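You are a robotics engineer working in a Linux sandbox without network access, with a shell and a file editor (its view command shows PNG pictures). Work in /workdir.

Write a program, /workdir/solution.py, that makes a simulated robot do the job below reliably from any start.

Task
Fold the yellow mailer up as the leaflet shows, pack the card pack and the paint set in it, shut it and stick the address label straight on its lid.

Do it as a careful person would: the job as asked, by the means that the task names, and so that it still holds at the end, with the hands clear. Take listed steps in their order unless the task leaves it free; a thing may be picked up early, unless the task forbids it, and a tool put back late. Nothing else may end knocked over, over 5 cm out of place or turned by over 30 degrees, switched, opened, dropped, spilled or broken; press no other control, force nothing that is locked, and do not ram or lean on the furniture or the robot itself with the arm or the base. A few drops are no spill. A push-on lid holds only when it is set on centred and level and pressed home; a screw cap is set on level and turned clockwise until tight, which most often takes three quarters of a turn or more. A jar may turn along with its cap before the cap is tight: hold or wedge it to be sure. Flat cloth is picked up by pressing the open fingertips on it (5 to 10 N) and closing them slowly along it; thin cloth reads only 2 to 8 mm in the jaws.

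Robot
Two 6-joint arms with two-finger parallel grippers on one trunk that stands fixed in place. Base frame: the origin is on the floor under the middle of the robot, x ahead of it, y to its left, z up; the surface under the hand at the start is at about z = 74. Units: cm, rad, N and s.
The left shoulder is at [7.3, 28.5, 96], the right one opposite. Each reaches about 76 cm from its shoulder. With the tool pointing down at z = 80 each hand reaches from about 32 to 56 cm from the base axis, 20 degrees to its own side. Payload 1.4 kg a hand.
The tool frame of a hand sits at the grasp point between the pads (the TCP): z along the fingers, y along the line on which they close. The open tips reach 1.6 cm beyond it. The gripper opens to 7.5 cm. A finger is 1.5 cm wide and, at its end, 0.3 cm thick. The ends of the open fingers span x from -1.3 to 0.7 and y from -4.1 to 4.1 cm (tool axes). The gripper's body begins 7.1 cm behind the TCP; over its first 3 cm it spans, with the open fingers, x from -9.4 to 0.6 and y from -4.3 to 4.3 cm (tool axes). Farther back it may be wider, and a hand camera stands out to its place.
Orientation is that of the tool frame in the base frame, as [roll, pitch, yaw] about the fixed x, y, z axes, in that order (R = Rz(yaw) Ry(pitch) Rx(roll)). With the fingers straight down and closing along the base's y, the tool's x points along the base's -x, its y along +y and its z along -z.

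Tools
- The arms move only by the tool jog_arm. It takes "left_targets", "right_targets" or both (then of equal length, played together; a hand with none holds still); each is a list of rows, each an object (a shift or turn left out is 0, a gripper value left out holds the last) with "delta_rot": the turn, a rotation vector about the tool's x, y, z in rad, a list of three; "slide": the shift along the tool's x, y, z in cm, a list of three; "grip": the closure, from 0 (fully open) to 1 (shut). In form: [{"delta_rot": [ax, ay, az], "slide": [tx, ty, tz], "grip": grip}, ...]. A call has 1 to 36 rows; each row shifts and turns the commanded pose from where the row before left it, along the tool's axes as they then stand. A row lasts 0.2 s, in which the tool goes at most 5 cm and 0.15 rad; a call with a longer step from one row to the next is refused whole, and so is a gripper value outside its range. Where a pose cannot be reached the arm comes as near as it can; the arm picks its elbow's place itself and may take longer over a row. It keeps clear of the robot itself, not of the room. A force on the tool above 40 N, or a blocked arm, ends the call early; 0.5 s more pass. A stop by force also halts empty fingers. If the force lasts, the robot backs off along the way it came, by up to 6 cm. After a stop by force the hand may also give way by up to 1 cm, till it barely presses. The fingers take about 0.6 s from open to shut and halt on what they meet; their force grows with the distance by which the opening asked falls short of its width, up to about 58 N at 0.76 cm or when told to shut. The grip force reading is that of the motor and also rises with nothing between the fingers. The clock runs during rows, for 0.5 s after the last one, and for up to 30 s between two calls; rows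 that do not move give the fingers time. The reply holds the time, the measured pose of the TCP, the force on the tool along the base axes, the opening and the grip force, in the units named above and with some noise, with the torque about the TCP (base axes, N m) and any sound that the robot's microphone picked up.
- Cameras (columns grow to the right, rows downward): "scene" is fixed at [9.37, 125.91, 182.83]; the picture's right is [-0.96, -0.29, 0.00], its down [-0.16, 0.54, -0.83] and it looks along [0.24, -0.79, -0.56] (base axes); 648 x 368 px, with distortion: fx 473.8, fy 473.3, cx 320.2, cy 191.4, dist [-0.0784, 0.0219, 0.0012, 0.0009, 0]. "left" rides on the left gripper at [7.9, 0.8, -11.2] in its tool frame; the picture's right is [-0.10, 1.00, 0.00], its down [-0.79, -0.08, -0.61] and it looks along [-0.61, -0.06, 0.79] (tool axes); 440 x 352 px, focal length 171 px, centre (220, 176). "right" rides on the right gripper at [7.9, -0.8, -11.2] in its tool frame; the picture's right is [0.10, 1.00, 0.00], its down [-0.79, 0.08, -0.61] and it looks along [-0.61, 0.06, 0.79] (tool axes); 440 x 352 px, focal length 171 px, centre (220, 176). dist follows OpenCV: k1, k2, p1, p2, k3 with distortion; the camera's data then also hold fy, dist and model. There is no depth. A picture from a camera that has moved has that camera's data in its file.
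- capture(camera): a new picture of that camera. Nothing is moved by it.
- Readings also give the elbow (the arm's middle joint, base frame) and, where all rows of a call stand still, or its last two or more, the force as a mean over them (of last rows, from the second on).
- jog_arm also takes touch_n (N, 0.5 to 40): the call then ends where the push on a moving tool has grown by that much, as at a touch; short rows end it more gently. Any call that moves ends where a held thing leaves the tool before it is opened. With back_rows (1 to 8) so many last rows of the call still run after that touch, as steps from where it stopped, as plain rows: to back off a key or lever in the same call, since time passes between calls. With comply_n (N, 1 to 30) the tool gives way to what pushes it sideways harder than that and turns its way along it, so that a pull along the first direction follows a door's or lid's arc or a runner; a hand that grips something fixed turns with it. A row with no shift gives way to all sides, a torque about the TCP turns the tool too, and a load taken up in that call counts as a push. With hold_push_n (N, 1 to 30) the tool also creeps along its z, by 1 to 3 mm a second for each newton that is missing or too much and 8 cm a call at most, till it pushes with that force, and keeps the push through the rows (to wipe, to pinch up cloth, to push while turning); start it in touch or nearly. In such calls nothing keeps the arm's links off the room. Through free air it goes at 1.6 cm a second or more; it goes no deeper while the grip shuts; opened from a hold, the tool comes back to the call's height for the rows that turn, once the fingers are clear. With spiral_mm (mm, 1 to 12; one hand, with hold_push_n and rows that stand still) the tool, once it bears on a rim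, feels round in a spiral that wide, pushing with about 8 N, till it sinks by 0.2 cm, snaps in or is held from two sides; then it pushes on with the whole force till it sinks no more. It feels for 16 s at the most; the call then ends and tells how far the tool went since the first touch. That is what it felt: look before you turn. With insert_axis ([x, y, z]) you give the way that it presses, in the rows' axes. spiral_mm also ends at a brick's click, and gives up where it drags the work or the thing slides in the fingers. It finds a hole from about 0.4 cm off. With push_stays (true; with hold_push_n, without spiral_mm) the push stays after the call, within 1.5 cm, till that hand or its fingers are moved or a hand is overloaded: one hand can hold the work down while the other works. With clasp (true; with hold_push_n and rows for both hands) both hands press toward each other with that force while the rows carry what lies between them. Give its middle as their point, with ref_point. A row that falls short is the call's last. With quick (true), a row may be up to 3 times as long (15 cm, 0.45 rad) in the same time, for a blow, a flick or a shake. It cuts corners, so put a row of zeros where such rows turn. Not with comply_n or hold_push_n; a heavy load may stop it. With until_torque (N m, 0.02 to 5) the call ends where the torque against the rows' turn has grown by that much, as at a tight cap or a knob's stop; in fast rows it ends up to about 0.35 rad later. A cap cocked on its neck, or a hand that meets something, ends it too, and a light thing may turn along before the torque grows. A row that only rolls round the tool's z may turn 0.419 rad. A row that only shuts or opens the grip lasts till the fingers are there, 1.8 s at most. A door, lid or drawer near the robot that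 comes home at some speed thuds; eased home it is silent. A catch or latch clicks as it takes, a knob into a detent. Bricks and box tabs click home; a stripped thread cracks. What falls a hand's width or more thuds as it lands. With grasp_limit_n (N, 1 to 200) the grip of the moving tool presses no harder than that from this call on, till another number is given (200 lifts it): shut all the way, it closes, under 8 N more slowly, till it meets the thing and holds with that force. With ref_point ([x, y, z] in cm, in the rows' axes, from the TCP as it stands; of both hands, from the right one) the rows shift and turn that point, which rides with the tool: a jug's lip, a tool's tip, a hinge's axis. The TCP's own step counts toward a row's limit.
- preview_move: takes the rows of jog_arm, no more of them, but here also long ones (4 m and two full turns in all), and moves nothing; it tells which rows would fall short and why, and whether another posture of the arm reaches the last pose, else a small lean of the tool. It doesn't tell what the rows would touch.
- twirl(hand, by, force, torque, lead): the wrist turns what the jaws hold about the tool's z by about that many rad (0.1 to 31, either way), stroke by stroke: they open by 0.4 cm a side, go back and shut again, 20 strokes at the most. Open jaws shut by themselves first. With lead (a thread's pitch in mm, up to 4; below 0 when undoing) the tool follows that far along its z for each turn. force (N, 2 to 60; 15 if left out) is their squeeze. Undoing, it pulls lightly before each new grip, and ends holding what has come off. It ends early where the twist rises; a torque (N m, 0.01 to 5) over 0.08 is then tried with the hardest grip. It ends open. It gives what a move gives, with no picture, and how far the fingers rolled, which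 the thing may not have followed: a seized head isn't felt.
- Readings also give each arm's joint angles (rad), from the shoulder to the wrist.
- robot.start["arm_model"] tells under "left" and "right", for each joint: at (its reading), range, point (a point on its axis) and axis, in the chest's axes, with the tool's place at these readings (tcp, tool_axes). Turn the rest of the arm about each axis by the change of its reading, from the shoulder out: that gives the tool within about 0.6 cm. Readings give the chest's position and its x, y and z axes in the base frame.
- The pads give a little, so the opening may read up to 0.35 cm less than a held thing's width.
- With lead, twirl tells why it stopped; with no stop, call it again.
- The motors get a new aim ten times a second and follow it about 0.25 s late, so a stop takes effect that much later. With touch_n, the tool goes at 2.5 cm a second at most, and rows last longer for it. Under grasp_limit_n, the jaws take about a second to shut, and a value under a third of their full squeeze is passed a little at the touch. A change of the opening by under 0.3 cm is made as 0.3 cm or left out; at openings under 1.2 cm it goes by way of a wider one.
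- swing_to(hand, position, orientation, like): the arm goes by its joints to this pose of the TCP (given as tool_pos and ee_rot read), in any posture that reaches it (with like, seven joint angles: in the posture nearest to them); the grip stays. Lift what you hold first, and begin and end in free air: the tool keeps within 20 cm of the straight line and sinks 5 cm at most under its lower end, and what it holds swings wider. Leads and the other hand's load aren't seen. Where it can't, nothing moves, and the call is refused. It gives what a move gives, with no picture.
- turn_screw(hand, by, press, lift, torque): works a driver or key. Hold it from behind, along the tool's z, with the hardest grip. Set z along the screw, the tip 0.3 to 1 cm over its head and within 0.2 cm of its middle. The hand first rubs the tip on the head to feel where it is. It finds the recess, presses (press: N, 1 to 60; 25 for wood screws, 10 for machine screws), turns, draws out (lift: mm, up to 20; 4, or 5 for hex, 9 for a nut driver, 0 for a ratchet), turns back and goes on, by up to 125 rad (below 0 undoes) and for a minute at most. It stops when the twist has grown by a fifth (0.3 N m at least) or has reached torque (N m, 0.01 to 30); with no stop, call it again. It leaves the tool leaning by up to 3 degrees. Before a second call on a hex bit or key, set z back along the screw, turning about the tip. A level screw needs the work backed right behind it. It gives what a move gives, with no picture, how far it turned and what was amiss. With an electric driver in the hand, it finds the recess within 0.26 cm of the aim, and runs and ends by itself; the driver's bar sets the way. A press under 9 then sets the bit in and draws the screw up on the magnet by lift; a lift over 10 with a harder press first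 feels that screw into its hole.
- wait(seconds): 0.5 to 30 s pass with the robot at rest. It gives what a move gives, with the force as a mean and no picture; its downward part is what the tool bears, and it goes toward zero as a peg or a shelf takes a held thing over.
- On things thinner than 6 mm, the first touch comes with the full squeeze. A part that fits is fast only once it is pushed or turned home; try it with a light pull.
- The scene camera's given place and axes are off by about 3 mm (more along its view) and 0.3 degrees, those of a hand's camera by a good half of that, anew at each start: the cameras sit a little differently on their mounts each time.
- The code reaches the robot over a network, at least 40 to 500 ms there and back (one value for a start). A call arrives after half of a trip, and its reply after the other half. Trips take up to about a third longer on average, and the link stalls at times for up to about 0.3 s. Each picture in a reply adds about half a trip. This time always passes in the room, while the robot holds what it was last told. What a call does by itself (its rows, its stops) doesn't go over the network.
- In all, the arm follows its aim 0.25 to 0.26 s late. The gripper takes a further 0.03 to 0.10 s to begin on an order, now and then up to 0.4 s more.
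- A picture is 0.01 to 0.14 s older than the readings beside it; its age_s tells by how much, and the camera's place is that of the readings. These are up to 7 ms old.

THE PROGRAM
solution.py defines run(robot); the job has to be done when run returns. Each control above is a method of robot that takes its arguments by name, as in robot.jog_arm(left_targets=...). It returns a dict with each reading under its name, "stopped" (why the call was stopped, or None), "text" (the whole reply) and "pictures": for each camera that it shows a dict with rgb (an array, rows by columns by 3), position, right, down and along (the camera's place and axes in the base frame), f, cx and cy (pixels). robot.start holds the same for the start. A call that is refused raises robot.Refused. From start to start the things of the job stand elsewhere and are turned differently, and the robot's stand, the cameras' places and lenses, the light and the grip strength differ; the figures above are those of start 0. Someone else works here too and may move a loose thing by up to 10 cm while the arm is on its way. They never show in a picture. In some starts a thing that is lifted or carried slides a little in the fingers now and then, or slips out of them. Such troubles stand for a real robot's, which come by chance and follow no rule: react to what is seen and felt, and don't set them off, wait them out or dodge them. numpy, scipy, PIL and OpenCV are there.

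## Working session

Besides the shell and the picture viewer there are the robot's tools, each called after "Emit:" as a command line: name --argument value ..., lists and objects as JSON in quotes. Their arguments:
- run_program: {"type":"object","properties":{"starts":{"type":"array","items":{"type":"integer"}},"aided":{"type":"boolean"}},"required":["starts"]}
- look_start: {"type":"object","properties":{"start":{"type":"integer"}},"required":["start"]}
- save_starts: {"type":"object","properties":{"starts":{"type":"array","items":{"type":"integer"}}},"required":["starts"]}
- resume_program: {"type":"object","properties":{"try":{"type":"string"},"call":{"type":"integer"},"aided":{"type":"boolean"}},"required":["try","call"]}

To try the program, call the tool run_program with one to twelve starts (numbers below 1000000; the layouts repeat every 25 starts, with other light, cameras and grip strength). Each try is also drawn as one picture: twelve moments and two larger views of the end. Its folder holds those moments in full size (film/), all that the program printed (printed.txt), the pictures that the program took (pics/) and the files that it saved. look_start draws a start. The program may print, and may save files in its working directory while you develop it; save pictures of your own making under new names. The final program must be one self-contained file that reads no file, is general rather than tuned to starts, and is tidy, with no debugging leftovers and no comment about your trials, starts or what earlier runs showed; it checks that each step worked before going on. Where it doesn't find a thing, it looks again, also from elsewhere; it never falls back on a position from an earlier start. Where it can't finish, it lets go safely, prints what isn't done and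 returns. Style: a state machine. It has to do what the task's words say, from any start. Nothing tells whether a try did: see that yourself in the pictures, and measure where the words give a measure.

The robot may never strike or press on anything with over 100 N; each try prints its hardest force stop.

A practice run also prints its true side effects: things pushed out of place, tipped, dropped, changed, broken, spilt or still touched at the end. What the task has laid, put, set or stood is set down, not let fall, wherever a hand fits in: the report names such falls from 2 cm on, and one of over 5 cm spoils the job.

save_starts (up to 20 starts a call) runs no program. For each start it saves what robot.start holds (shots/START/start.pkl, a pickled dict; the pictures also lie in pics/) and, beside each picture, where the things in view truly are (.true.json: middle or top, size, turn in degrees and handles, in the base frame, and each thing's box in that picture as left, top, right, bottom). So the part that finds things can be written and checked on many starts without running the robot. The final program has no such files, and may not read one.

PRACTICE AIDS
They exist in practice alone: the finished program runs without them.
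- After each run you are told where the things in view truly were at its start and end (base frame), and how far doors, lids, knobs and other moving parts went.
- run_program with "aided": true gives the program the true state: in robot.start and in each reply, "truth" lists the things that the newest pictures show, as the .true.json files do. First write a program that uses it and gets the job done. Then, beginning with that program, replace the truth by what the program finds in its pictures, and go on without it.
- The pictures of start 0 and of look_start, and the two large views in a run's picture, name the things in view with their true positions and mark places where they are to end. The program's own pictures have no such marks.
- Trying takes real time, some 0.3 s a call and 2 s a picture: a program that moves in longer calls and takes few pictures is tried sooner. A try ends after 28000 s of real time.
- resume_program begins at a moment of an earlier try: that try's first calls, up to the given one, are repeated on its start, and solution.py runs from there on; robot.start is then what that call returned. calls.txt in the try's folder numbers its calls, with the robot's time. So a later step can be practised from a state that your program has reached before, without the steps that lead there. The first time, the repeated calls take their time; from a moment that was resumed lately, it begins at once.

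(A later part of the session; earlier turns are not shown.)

```bash
cd /workdir; ls; ls src dev; wc -l src/*.py dev/h.py dev/hj.py; cat dev/x9.py; cat dev/mk
```

```text
dev
pics
runs
shots
solution.py
src
start0
v
dev:
b.py
build.sh
c1.py
cal.pkl
cal.py
cal2.py
colfit.py
colfit2.py
colfit3.py
d_old.py
e1.py
e10.py
e2.py
e3.py
e4.py
e5.py
e6.py
e7.py
e8.py
e9.py
flat.py
geo.py
h.py
hj.py
k.py
kin0.py
lab.py
lay.py
lay2.py
lg
mk
mk.sh
mont.py
o
off.py
offrun.py
queue
rect.py
src_bak1
src_bak2
stiff.py
t1.py
t2.py
t3.py
t4.py
t5.py
t6.py
t7.py
t8.py
tab.py
u.py
x1.py
x2.py
x3.py
x4.py
x5.py
x6.py
x7.py
x8.py
x9.py

src:
a_geo.py
b_arm.py
d_fold.py
e_pack.py
  311 src/a_geo.py
  269 src/b_arm.py
  406 src/d_fold.py
  120 src/e_pack.py
   83 dev/h.py
   62 dev/hj.py
 1251 total
def label_pose(T): t=T['address label']; return flat_pose(*t['centre'][:2],t['yaw'],t['centre'][2])
def cam_pose(h,eye,at,up):
    Rm=Rotation.from_rotvec((-0.4962,-0.5475,1.6015) if h.side>0 else (-0.5336,-0.4838,1.4155)).as_matrix()
    z=unit(at-eye); x=unit(np.cross(z,up)); return pose(np.column_stack([x,np.cross(z,x),z]),eye)@inv(pose(Rm,(7.9,.8*h.side,-11.2)))
def main(robot):
    job=restore(robot,'064_start1',527) if not OFFLINE else fresh_job(robot); L,R=job.hands[1],job.hands[-1]
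    job.park(R); P=label_pose(job.robot.truth)
    for k,(eye,at,up) in enumerate((((0,-9,13),(0,4,0),-Y),((0,-13,4),(0,0,5),-Z),((9,-11,2),(0,0,6),-Z),((14,-3,8),(0,0,3),-Z))):
        M=cam_pose(L,apply(P,eye),apply(P,at),P[:3,:3]@up); print(L.room(M), job.clearance(L,M[None],7.5,job.mailer.frames))
        if L.room(M)>0 and job.clearance(L,M[None],7.5,job.mailer.frames)[0]>.5: job.travel(L,M,7.5); job.look(L)
#!/bin/bash
cd /workdir; cat src/a_geo.py src/b_arm.py src/d_fold.py src/e_pack.py dev/h.py dev/hj.py "$@" > solution.py; python3 -c "import ast;ast.parse(open('solution.py').read())"
```

```bash
cd /workdir; cat src/a_geo.py src/b_arm.py
```

```text
from collections import namedtuple
from contextlib import suppress
from functools import cached_property, partial
from itertools import product

import cv2
import numpy as np
from scipy.ndimage import map_coordinates
from scipy.optimize import least_squares
from scipy.spatial.distance import cdist
from scipy.spatial.transform import Rotation

# ---------------------------------------------------------------- geometry

X, Y, Z = np.eye(3)
TABLE = 74.0


def vec(*values):
    return np.array(values, float)


def unit(v):
    return np.asarray(v, float) / np.linalg.norm(v)


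def sind(deg):
    return np.sin(np.radians(deg))


def cosd(deg):
    return np.cos(np.radians(deg))


def wrap(deg, period=360):
    return (deg + period / 2) % period - period / 2


def turn(axis, deg):
    """Rotation matrix about an axis."""
    x, y, z = unit(axis)
    K = np.array([[0, -z, y], [z, 0, -x], [-y, x, 0]])
    return np.eye(3) + sind(deg) * K + (1 - cosd(deg)) * K @ K


def pose(R=None, p=(0, 0, 0)):
    M = np.zeros(np.shape(p)[:-1] + (4, 4))
    M[..., :3, :3] = np.eye(3) if R is None else R
    M[..., :3, 3], M[..., 3, 3] = p, 1
    return M


def flat_pose(x, y, yaw, z=TABLE):
    return pose(turn(Z, yaw), (x, y, z))


def yaw_of(M):
    return np.degrees(np.arctan2(M[1, 0], M[0, 0]))


def twist(x):
    """Pose from a rotation vector and a shift."""
    return pose(Rotation.from_rotvec(x[:3]).as_matrix(), x[3:6])


def inv(M):
    return pose(M[:3, :3].T, -M[:3, :3].T @ M[:3, 3])


def apply(M, points):
    """Move points by a pose, or sets of points by a stack of poses."""
    shift = M[:3, 3] if M.ndim == 2 else M[..., None, :3, 3]
    return np.asarray(points, float) @ M[..., :3, :3].swapaxes(-1, -2) + shift


def shifted(M, by):
    return pose(None, by) @ M


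def rotvec(R):
    return Rotation.from_matrix(R).as_rotvec()


def distance(A, B):
    """Shift (cm) and turn (rad) between two poses."""
    cosine = (np.sum(A[:3, :3] * B[:3, :3]) - 1) / 2
    return np.linalg.norm(A[:3, 3] - B[:3, 3]), np.arccos(np.clip(cosine, -1, 1))


def blend(A, B, t):
    step = rotvec(A[:3, :3].T @ B[:3, :3])
    return pose(A[:3, :3] @ Rotation.from_rotvec(step * t).as_matrix(),
                A[:3, 3] * (1 - t) + B[:3, 3] * t)


def aim(z, x):
    """Tool orientation with the fingers along z and the camera side toward x."""
    z = unit(z)
    x = unit(x - z * np.dot(x, z))
    return np.column_stack([x, np.cross(z, x), z])


def tip_at(R, point, side=0.0):
    """Tool pose with a fingertip, `side` cm off the middle, at a point."""
    return pose(R, np.asarray(point, float) - R @ vec(0, side, TIP))


# ---------------------------------------------------------------- arm model

TIP = 1.6
OPEN = 7.5
LIMITS = np.array([[-2.58, 3.02], [-1.536, 2.06], [0.035, 3.054],
                   [-1.536, 1.536], [0.035, 3.107], [-2.06, 2.06]])
STIFFNESS = vec(80, 80, 80, 10, 10, 10)
FRICTION = np.radians([0.15, 0.5, 0.35, 0.3, 0.28, 0.33])
FLANGE = np.array([[0, 0, 1], [0, 1, 0], [-1, 0, 0.0]])
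HAND = vec(16.63, 0, -4.4)
UPPER, FORE, WRIST = 26.4, vec(24.5, 0, 6), 7.4


def rot(axis, angle):
    """Rotation matrices about a coordinate axis (0, 1 or 2), for any array of angles."""
    i, j = (axis + 1) % 3, (axis + 2) % 3
    R = np.zeros(np.shape(angle) + (3, 3))
    R[..., axis, axis] = 1
    R[..., i, i] = R[..., j, j] = np.cos(angle)
    R[..., j, i] = np.sin(angle)
    R[..., i, j] = -R[..., j, i]
    return R


def chain(side, q):
    """Tool poses, joint places and joint axes; side is +1 (left) or -1."""
    q = np.moveaxis(q, -1, 0)
    R = rot(2, -side * q[0])
    root = vec(6, 30 * side, 96) + 0 * R[..., 0]
    shoulder, across, vertical = root + 2 * R[..., 0], R[..., 1], R[..., 2]
    R = R @ rot(1, q[1])
    elbow = shoulder + UPPER * R[..., 2]
    R = R @ rot(1, q[2] - np.pi / 2)
    pitch = elbow + R @ FORE
    R = R @ rot(1, q[3])
    wrist, up = pitch + WRIST * R[..., 0], R[..., 2]
    R = R @ rot(2, side * (q[4] - np.pi / 2)) @ rot(0, -side * q[5])
    places = np.stack([root, shoulder, elbow, pitch, wrist, wrist], -2)
    axes = np.stack([-side * vertical, across, across, across, side * up, -side * R[..., 0]], -2)
    return pose(R @ FLANGE, wrist + R @ HAND), places, axes


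def inverse(side, M):
    """Joint angles for tool poses, and by how much the arm is short of full stretch."""
    R = M[..., :3, :3] @ FLANGE.T
    x, y, z = np.moveaxis(M[..., :3, 3] - R @ HAND - vec(6, 30 * side, 96), -1, 0)
    bearing = np.arctan2(y, x)
    L = rot(2, -bearing) @ R
    yaw, pitch = np.arcsin(np.clip(L[..., 1, 0], -1, 1)), np.arctan2(-L[..., 2, 0], L[..., 0, 0])
    N = rot(2, -yaw) @ rot(1, -pitch) @ L
    out, up = np.hypot(x, y) - 2 - WRIST * np.cos(pitch), z + WRIST * np.sin(pitch)
    fore, reach = np.hypot(FORE[0], FORE[2]), np.hypot(out, up)
    bend = np.arccos(np.clip((reach ** 2 - UPPER ** 2 - fore ** 2) / (2 * UPPER * fore), -1, 1))
    q1 = np.arctan2(out, up) - np.arctan2(fore * np.sin(bend), UPPER + fore * np.cos(bend))
    q2 = bend + np.arctan2(FORE[2], FORE[0])
    q = np.stack([-side * bearing, q1, q2, pitch - q1 - q2 + np.pi / 2,
                  side * yaw + np.pi / 2, -side * np.arctan2(N[..., 2, 1], N[..., 1, 1])], -1)
    return q, UPPER + fore - reach


def torques(side, q, force, point, moment=(0, 0, 0)):
    """Joint torques (N m) that exert a force at a point, and a moment."""
    _, places, axes = chain(side, q)
    return np.sum(axes * (np.cross((point - places) / 100, force) + moment), axis=1)


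def weight_torques(side, q):
    M, P, axes = chain(side, q)
    centres = np.array([(P[1] + P[2]) / 2, (P[2] + P[3]) / 2, P[3], P[4], apply(M, (-4, 0, -9))])
    weights = vec(1.3, 1.0, 0.45, 0.4, 0.9) * 0.098
    carried = np.array([[1, 1, 1, 1, 1], [1, 1, 1, 1, 1], [0, 1, 1, 1, 1],
                        [0, 0, 0, 1, 1], [0, 0, 0, 0, 1], [0, 0, 0, 0, 1]]) * weights
    lever = carried @ centres - carried.sum(1)[:, None] * P
    return axes[:, 1] * lever[:, 0] - axes[:, 0] * lever[:, 1]


def true_pose(side, q, errors, load=0.0):
    """Where the tool is. The errors: joint offsets, camera mount, stand, sag (six of each)."""
    middle = pose(None, (37, 0, TABLE))
    M = chain(side, q + errors[:6] + errors[18:24] * (weight_torques(side, q) - load))[0]
    return middle @ twist(errors[12:18]) @ inv(middle) @ M


# Balls (x, y, z, radius) that cover one finger and the rest of a hand.
FINGER = np.array([[0, .2, .3, .45], [-1, .2, 0, .4], [0, .4, -1.5, .6], [-2, .4, -1.6, .5],
                   [0, .6, -3.2, .7], [-3, .6, -3.2, .7], [-1.5, .7, -3.5, .7],
                   [-.3, .9, -5.2, 1], [-3, .9, -5.3, 1], [-5.6, .9, -5.3, 1],
                   [-.5, 1.1, -7, 1.1], [-4.4, 1.1, -7, 1.1], [-8.3, 1.1, -7, 1.1]])
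BODY = np.array([[x, y, -8.8, 1.8] for x in (-1.1, -4.4, -7.7) for y in (-2.6, 0, 2.6)]
                + [[-4.4, 0, -12.5, 3.5], [7.9, 1, -11.5, 2], [7.9, -1, -11.5, 2],
                   [4.8, 0, -12, 1.3], [2, 0, -12, 1.3]])


HAND_BALLS = np.vstack([FINGER, FINGER * (1, -1, 1, 1), BODY])
JAW_TRAVEL = np.repeat([Y / 2, -Y / 2, 0 * Y], (len(FINGER), len(FINGER), len(BODY)), axis=0)
RADII = np.r_[HAND_BALLS[:, 3], 5.6, 3.8, 3.8, 4.5, 4.3, 4.8, 4.0]
FINGERS = 2 * len(FINGER)


def arm_balls(side, M, opening):
    """Centres of the balls that cover a hand, its wrist and its forearm."""
    _, places, axes = chain(side, inverse(side, M)[0])
    elbow, pitch, wrist = np.moveaxis(places[..., 2:5, :], -2, 0)
    up, back = side * axes[..., 4, :], (elbow - pitch) / np.linalg.norm(FORE)
    links = [wrist + 3 * up, wrist - 2.5 * up, pitch - 3 * side * axes[..., 3, :], pitch,
             (pitch + wrist) / 2 + 4 * up, pitch + 6 * back, pitch + 12 * back]
    hand = apply(M, HAND_BALLS[:, :3] + np.multiply.outer(opening, JAW_TRAVEL))
    return np.concatenate([hand, np.stack(links, -2)], -2)


# ---------------------------------------------------------------- the mailer
# Its frame: origin on the table under the middle of the base, X to the right,
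# Y toward the lid. Flaps that come in pairs are keyed (name, +1 or -1 along X).

CARD = 0.3


def mirrored(half):
    return half + [(-x, y) for x, y in half[::-1]]


def mailer_panels():
    """name: (parent, middle of the crease, direction away from it, outline)."""
    panels = {
        'base': (None, (0, 0), (0, 1), mirrored([(9.32, -5.91), (9.32, 5.91)])),
        'front': ('base', (0, -5.91), (0, -1), mirrored([(8.99, -11.95), (8.99, -5.91)])),
        'back': ('base', (0, 5.91), (0, 1), mirrored([(8.99, 5.91), (8.99, 11.97)])),
        'lid': ('back', (0, 11.97), (0, 1), mirrored([(8.22, 11.97), (8.22, 23.46)])),
        'tuck': ('lid', (0, 23.46), (0, 1), mirrored(
            [(7.75, 23.46), (7.75, 27), (7.5, 27.9), (6.7, 28.65), (5.6, 28.95)]))}
    ear = [(8.99, 6.15), (14.5, 6.15), (14.5, 10.15), (12.3, 11.65), (8.99, 11.85)]
    pairs = {
        'front ear': ('front', (8.99, -9), [(x, -y) for x, y in ear[::-1]]),
        'back ear': ('back', (8.99, 9), ear),
        'wing': ('lid', (8.22, 18.5), [(8.22, 12.05), (9.5, 12.6), (11, 13.7), (12.4, 15.5), (13.4, 17.1),
                                       (13.45, 19), (13.3, 21.1), (8.22, 22.9)]),
        'outer': ('base', (9.32, 0), [(9.32, -5.95), (15.44, -5.95), (15.44, 5.95), (9.32, 5.95)]),
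        'rim': ('outer', (15.44, 0), [(15.44, -5.65), (16.11, -5.65), (16.11, 5.65), (15.44, 5.65)]),
        'inner': ('rim', (16.11, 0), [(16.11, -5.65), (22, -5.35), (22, 5.35), (16.11, 5.65)])}
    for s in (1, -1):
        for name, (parent, (x, y), outline) in pairs.items():
            panels[name, s] = ((parent, s) if parent in pairs else parent, (s * x, y), (s, 0),
                               [(s * a, b) for a, b in outline[::s]])
    return {name: (parent, vec(*crease, CARD / 2), vec(*away, 0), np.array(outline, float))
            for name, (parent, crease, away, outline) in panels.items()}


PANELS = mailer_panels()
NAMES = list(PANELS)
CREASES = np.array([pose(np.column_stack([np.cross(away, Z), away, Z]), crease) for _, crease, away, _ in PANELS.values()])
UNCREASE = np.linalg.inv(CREASES)


def edge_lines(outline):
    """Outward normal and offset of each edge of a convex outline, padded to ten."""
    along = np.roll(outline, -1, 0) - outline
    normals = along[:, ::-1] * (1, -1) / np.linalg.norm(along, axis=1)[:, None]
    return np.resize(np.c_[normals, -np.sum(outline * normals, 1)], (10, 3))


EDGE_LINES = np.array([edge_lines(panel[3]) for panel in PANELS.values()])


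def beside_panels(local):
    """How far points, given in each panel's own frame, lie outside its outline."""
    return (EDGE_LINES[..., :2] @ local[..., :2].swapaxes(-1, -2) + EDGE_LINES[..., 2:]).max(-2)


def in_frames(frames, points):
    """Points in the frame of each panel."""
    return (points[..., None, :, :] - frames[..., None, :3, 3]) @ frames[..., :3, :3]


def panel_gaps(frames, centres):
    """Distance of each panel (rows) from each point (columns)."""
    local = in_frames(frames, centres)
    return np.hypot(np.maximum(beside_panels(local), 0), local[..., 2] - CARD / 2) - CARD / 2


class Mailer:
    """Where the mailer lies and how far each flap is folded (degrees)."""

    def __init__(self, place, angles=()):
        self.place = place
        self.angles = {**dict.fromkeys(PANELS, 0.0), **dict(angles)}

    def but(self, changes):
        """The mailer with other angles for some flaps, or in another 'place'."""
        angles = {**self.angles, **changes}
        return Mailer(angles.pop('place', self.place), angles)

    @cached_property
    def frames(self):
        """For each panel, the pose that takes its flat outline to where it is."""
        bends = CREASES @ pose(rot(0, np.radians([self.angles[name] for name in NAMES])), 0 * CREASES[:, 0, :3]) @ UNCREASE
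        frames = {None: self.place}
        for name, bend in zip(NAMES, bends):
            frames[name] = frames[PANELS[name][0]] @ bend
        return np.array([frames[name] for name in NAMES])

    def flap(self, name, angle=None):
        """Frame of a flap: origin on its crease, y away from it, z out of its inner face."""
        frame = self.frames[NAMES.index(name)] @ CREASES[NAMES.index(name)]
        return frame if angle is None else frame @ pose(turn(X, angle - self.angles[name]))


# ---------------------------------------------------------------- moving

class Trouble(Exception):
    """A step could not be done as planned; the job looks again and retries."""


# A true tool pose, the jaws' opening, and the force and moment to exert there.
Target = namedtuple('Target', 'pose opening push', defaults=(None, np.zeros(6)))
USUAL_ERRORS = np.r_[np.zeros(18), 0, 0.001, -0.0005, 0.009, 0.013, 0.006]


def pressing(M, opening, force, side=0.0):
    """Target that exerts a force with the fingertips, `side` cm off the middle."""
    lever = M[:3, :3] @ vec(0, side, TIP) / 100
    return Target(M, opening, np.r_[force, np.cross(lever, force)])


class Hand:
    """One arm: its readings, its calibration and what it was last told."""

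    def __init__(self, side, reply):
        self.side, self.name = side, 'left' if side > 0 else 'right'
        self.errors = USUAL_ERRORS.copy()
        self.busy = None
        self.cargo = np.zeros((0, 4))
        self.update(reply)
        self.rebase()

    def update(self, reply):
        R = Rotation.from_euler('xyz', reply[self.name + '_ee_rot']).as_matrix()
        self.read = pose(R, reply[self.name + '_tool_pos'])
        self.q = inverse(self.side, self.read)[0]
        self.opening = reply[self.name + '_opening']

    def rebase(self):
        """Take the measured pose as the commanded one, as the robot does after a stop."""
        self.commanded, self.commanded_q, self.wanted_q = self.read, self.q, self.q
        self.lead, self.trim, self.checks = np.zeros(6), np.zeros(6), 0
        self.target = Target(self.pose, self.opening)

    def check(self):
        """In free air the readings show what is commanded, which a stop leaves a little uncertain."""
        self.checks += 1
        self.commanded = blend(self.commanded, chain(self.side, self.q + self.lead)[0], max(1 / self.checks, 0.15))
        self.commanded_q = inverse(self.side, self.commanded)[0]

    @property
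    def load(self):
        """Joint torques beyond friction."""
        lag = self.commanded_q - self.q
        return (lag - np.clip(lag, -FRICTION, FRICTION)) * STIFFNESS

    @property
    def pose(self):
        return true_pose(self.side, self.q, self.errors, self.load)

    def tip(self, side=0):
        return apply(self.pose, (0, side * self.opening / 2, TIP))

    def joints_for(self, M):
        """The joint readings at which the tool truly has this pose."""
        read = M
        for _ in range(3):
            q, _ = inverse(self.side, read)
            read = chain(self.side, q)[0] @ inv(true_pose(self.side, q, self.errors)) @ M
        return inverse(self.side, read)[0]

    def room(self, M):
        """How far poses are from the arm's limits, in a measure like centimetres."""
        q, slack = inverse(self.side, M)
        q = q - self.errors[:6]
        return np.minimum(20 * np.minimum(q - LIMITS[:, 0], LIMITS[:, 1] - q).min(-1), 2 * slack) - 1.2

    def balls(self):
        return arm_balls(self.side, self.target.pose, self.target.opening)

    def command(self, target):
        """Pose to command for a target: ahead of it by the friction and the load."""
        q = self.joints_for(target.pose)
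        self.lead = np.clip(self.lead + 3 * (q - self.wanted_q), -FRICTION, FRICTION)
        self.wanted_q, self.target = q, target
        load = torques(self.side, q, target.push[:3], target.pose[:3, 3], target.push[3:])
        q = q + self.lead + self.trim + load * (1 / STIFFNESS + self.errors[18:24])
        self.commanded_q = np.clip(q, LIMITS[:, 0] + 0.01, LIMITS[:, 1] - 0.01)
        return chain(self.side, self.commanded_q)[0]

    def line(self, targets, speed, spin):
        """Targets at even steps along straight lines."""
        steps, last = [], self.target
        for goal in targets:
            goal = goal if isinstance(goal, Target) else Target(goal)
            if goal.opening is None:
                goal = goal._replace(opening=last.opening)
            shift, angle = distance(last.pose, goal.pose)
            count = int(np.ceil(max(shift / speed, angle / spin, abs(goal.opening - last.opening) / 1.5,
                                    np.abs(goal.push - last.push).max() / 6, 0.5)))
            for t in np.arange(1, count + 1) / count:
                steps.append(Target(blend(last.pose, goal.pose, t), last.opening * (1 - t) + goal.opening * t,
                                    last.push * (1 - t) + goal.push * t))
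            last = goal
        return steps


def block(M, size):
    """An obstacle: a box that stands on the pose M."""
    return inv(M @ pose(None, (0, 0, size[2] / 2))), vec(*size) / 2


def outside(obstacle, points):
    """Distance of points from an obstacle."""
    into, half = obstacle
    beyond = np.abs(apply(into, points)) - half
    return np.linalg.norm(np.maximum(beyond, 0), axis=-1) + np.minimum(beyond.max(-1), 0)


FIXTURES = {'table': block(flat_pose(60, 0, 0, TABLE - 10), (120, 240, 10)),
            'trunk': block(flat_pose(0, 0, 0, 60), (35, 90, 29.5)),
            'leaflet': block(flat_pose(78, 0, 0), (22, 200, 30))}


class Arms:
    """Both arms, with a map of what they must keep clear of."""

    def __init__(self, robot):
        self.robot = robot
        self.hands = {side: Hand(side, robot.start) for side in (1, -1)}
        self.obstacles = dict(FIXTURES)
        self.mailer = None
        self.clicks = 0
        self.random = np.random.default_rng(0)

    def other(self, hand):
        return self.hands[-hand.side]

    def take(self, reply):
        for hand in self.hands.values():
            hand.update(reply)
        self.clicks += str(reply.get('heard')).count('click')
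        return reply

    def wait(self, seconds):
        return self.take(self.robot.wait(seconds=seconds))

    def play(self, paths, **options):
        """Run targets, one a row, for one hand or both. Returns why it stopped, if it did."""
        rows = {hand: [] for hand in paths}
        for i in range(max(map(len, paths.values()))):
            goals = {hand: hand.command(path[min(i, len(path) - 1)]) for hand, path in paths.items()}
            gaps = np.array([distance(hand.commanded, M) for hand, M in goals.items()])
            count = int(np.ceil(max((gaps / (4.8, 0.145)).max(), 0.5)))
            for hand, M in goals.items():
                begin = hand.commanded
                for t in np.arange(1, count + 1) / count:
                    step = inv(hand.commanded) @ blend(begin, M, t)
                    hand.commanded = hand.commanded @ step
                    rows[hand].append({'slide': step[:3, 3].tolist(), 'delta_rot': rotvec(step[:3, :3]).tolist(),
                                       'grip': float(np.clip(1 - hand.target.opening / OPEN, 0, 1))})
                hand.commanded = M
        for i in range(0, max(map(len, rows.values())), 36):
            batch = {hand.name + '_targets': mine[i:i + 36] for hand, mine in rows.items()}
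            reply = self.take(self.robot.jog_arm(**batch, **options))
            if reply['stopped'] or 'short' in reply['text']:
                self.after_stop(paths)
                return reply['stopped'] or 'a pose was out of reach'
        return None

    def after_stop(self, moving):
        """A stop cancels what both arms were told; a hand that only held something down presses anew."""
        resting = {hand: hand.target for hand in self.hands.values() if hand not in moving}
        for hand in self.hands.values():
            hand.rebase()
        for hand, target in resting.items():
            hand.target = hand.target._replace(opening=target.opening)
            if target.push.any():
                self.play({hand: [target]})

    def move(self, hand, *targets, speed=2.0, spin=0.1, loose=False, **options):
        """Straight lines through targets. A stop is trouble, but card may slide out of `loose` jaws."""
        stop = self.play({hand: hand.line(targets, speed, spin)}, **options)
        if stop and loose and 'left the tool' in stop:
            stop = self.play({hand: hand.line(targets[-1:], speed, spin)}, **options)
        if stop:
            raise Trouble(stop)

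    def jaws(self, hand, opening, **options):
        """Work the fingers and leave the arm as it is told."""
        rows = [{'grip': float(1 - opening / OPEN)}] * 2
        if self.take(self.robot.jog_arm(**{hand.name + '_targets': rows}, **options))['stopped']:
            self.after_stop([hand])
        hand.target = hand.target._replace(opening=opening)

    def settle(self, hand, tolerance=0.12):
        """In free air, take out what is left between the tool and its target."""
        for _ in range(3):
            shift, angle = distance(hand.pose, hand.target.pose)
            if shift < tolerance and angle < 0.012:
                return
            miss = hand.wanted_q - hand.q
            lead = np.where(np.abs(miss) > 0.0015, np.sign(miss) * FRICTION, hand.lead)
            hand.trim = np.clip(hand.trim + 0.8 * miss * (lead * hand.lead > 0), -0.02, 0.02)
            hand.lead = lead
            self.move(hand, hand.target)

    # -- clearance and routes

    def clearance(self, hand, poses, opening, frames, touching=(), partner=None):
        """For each pose, the least gap of an arm from the room, the mailer's panels and the other arm.

        The fingers may meet whatever `touching` names; the table stands for flat panels, too."""
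        centres = np.concatenate([arm_balls(hand.side, poses, opening), apply(poses, hand.cargo[:, :3])], 1)
        radii = np.r_[RADII, hand.cargo[:, 3]]
        gaps = panel_gaps(frames, centres) - radii
        met = np.array([name in touching for name in NAMES]) | ('table' in touching) & (frames[..., 2, 2] > 0.995)
        gaps[..., :FINGERS] += 99 * met[..., None]
        gaps = [gaps.min((1, 2))]
        for name, obstacle in self.obstacles.items():
            gaps.append((outside(obstacle, centres) - radii)[:, FINGERS * (name in touching):].min(1))
        if partner is not None:
            apart = cdist(centres.reshape(-1, 3), partner.reshape(-1, 3)) - np.resize(RADII, partner.size // 3)
            gaps.append((apart.min(1).reshape(len(poses), -1) - radii).min(1) - 1)
        return np.min(gaps, axis=0)

    def route(self, hand, goal, opening):
        """A path of poses to the goal that is straight in the joints between a few waypoints."""
        begin, side = hand.target.pose, hand.side
        gaps = partial(self.clearance, hand, opening=max(opening, hand.target.opening),
                       frames=self.mailer.frames, partner=self.other(hand).balls())
        ends = np.array([begin, goal])
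        tight = gaps(ends)

        def leg(a, b):
            count = int(np.ceil(max(np.abs((b - a) * (50, 50, 40, 32, 28, 22)).sum() / 4.5, 1)))
            poses = chain(side, np.linspace(a, b, count + 1)[1:])[0]
            need = (tight - 0.3 + 0.15 * cdist(poses[:, :3, 3], ends[:, :3, 3])).min(1)
            return list(poses) if np.all(gaps(poses) >= np.minimum(need, 2.0)) else None

        rest = vec(0.1, 0.1, 1.4, 1.2, 1.57, 0)
        for attempt in range(400):
            lifts = self.random.uniform(0, min(attempt / (1 + len(hand.cargo)), 15), 2)
            stops = [inverse(side, M)[0] for M in
                     (begin, shifted(begin, lifts[0] * Z), shifted(goal, lifts[1] * Z), goal)]
            if attempt > 12 or len(hand.cargo) and attempt % 2:
                middle = (stops[1] + stops[2]) / 2
                stops.insert(2, middle + (rest - middle) * self.random.uniform(0, 1.2, 6))
            stops[1:-1] = np.clip(stops[1:-1], LIMITS[:, 0] + 0.12, LIMITS[:, 1] - 0.12)
            path = []
            for a, b in zip(stops, stops[1:]):
                poses = leg(a, b)
                if poses is None:
                    break
                path += poses
            else:
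                return path
        raise Trouble('no free way for the %s hand' % hand.name)

    def travel(self, hand, goal, opening=None):
        """Go through free air to a pose."""
        opening = hand.target.opening if opening is None else opening
        path, kept = self.route(hand, goal, opening), [hand.target.pose]
        for M, after in zip(path, path[1:]):
            shift, angle = distance(kept[-1], after)
            if shift > 4.3 or angle > 0.125:
                kept.append(M)
        hand.trim = np.zeros(6)
        self.move(hand, *(Target(M, opening) for M in kept[1:] + [goal]), speed=4.5, spin=0.135)
        if not len(hand.cargo):
            hand.check()
```

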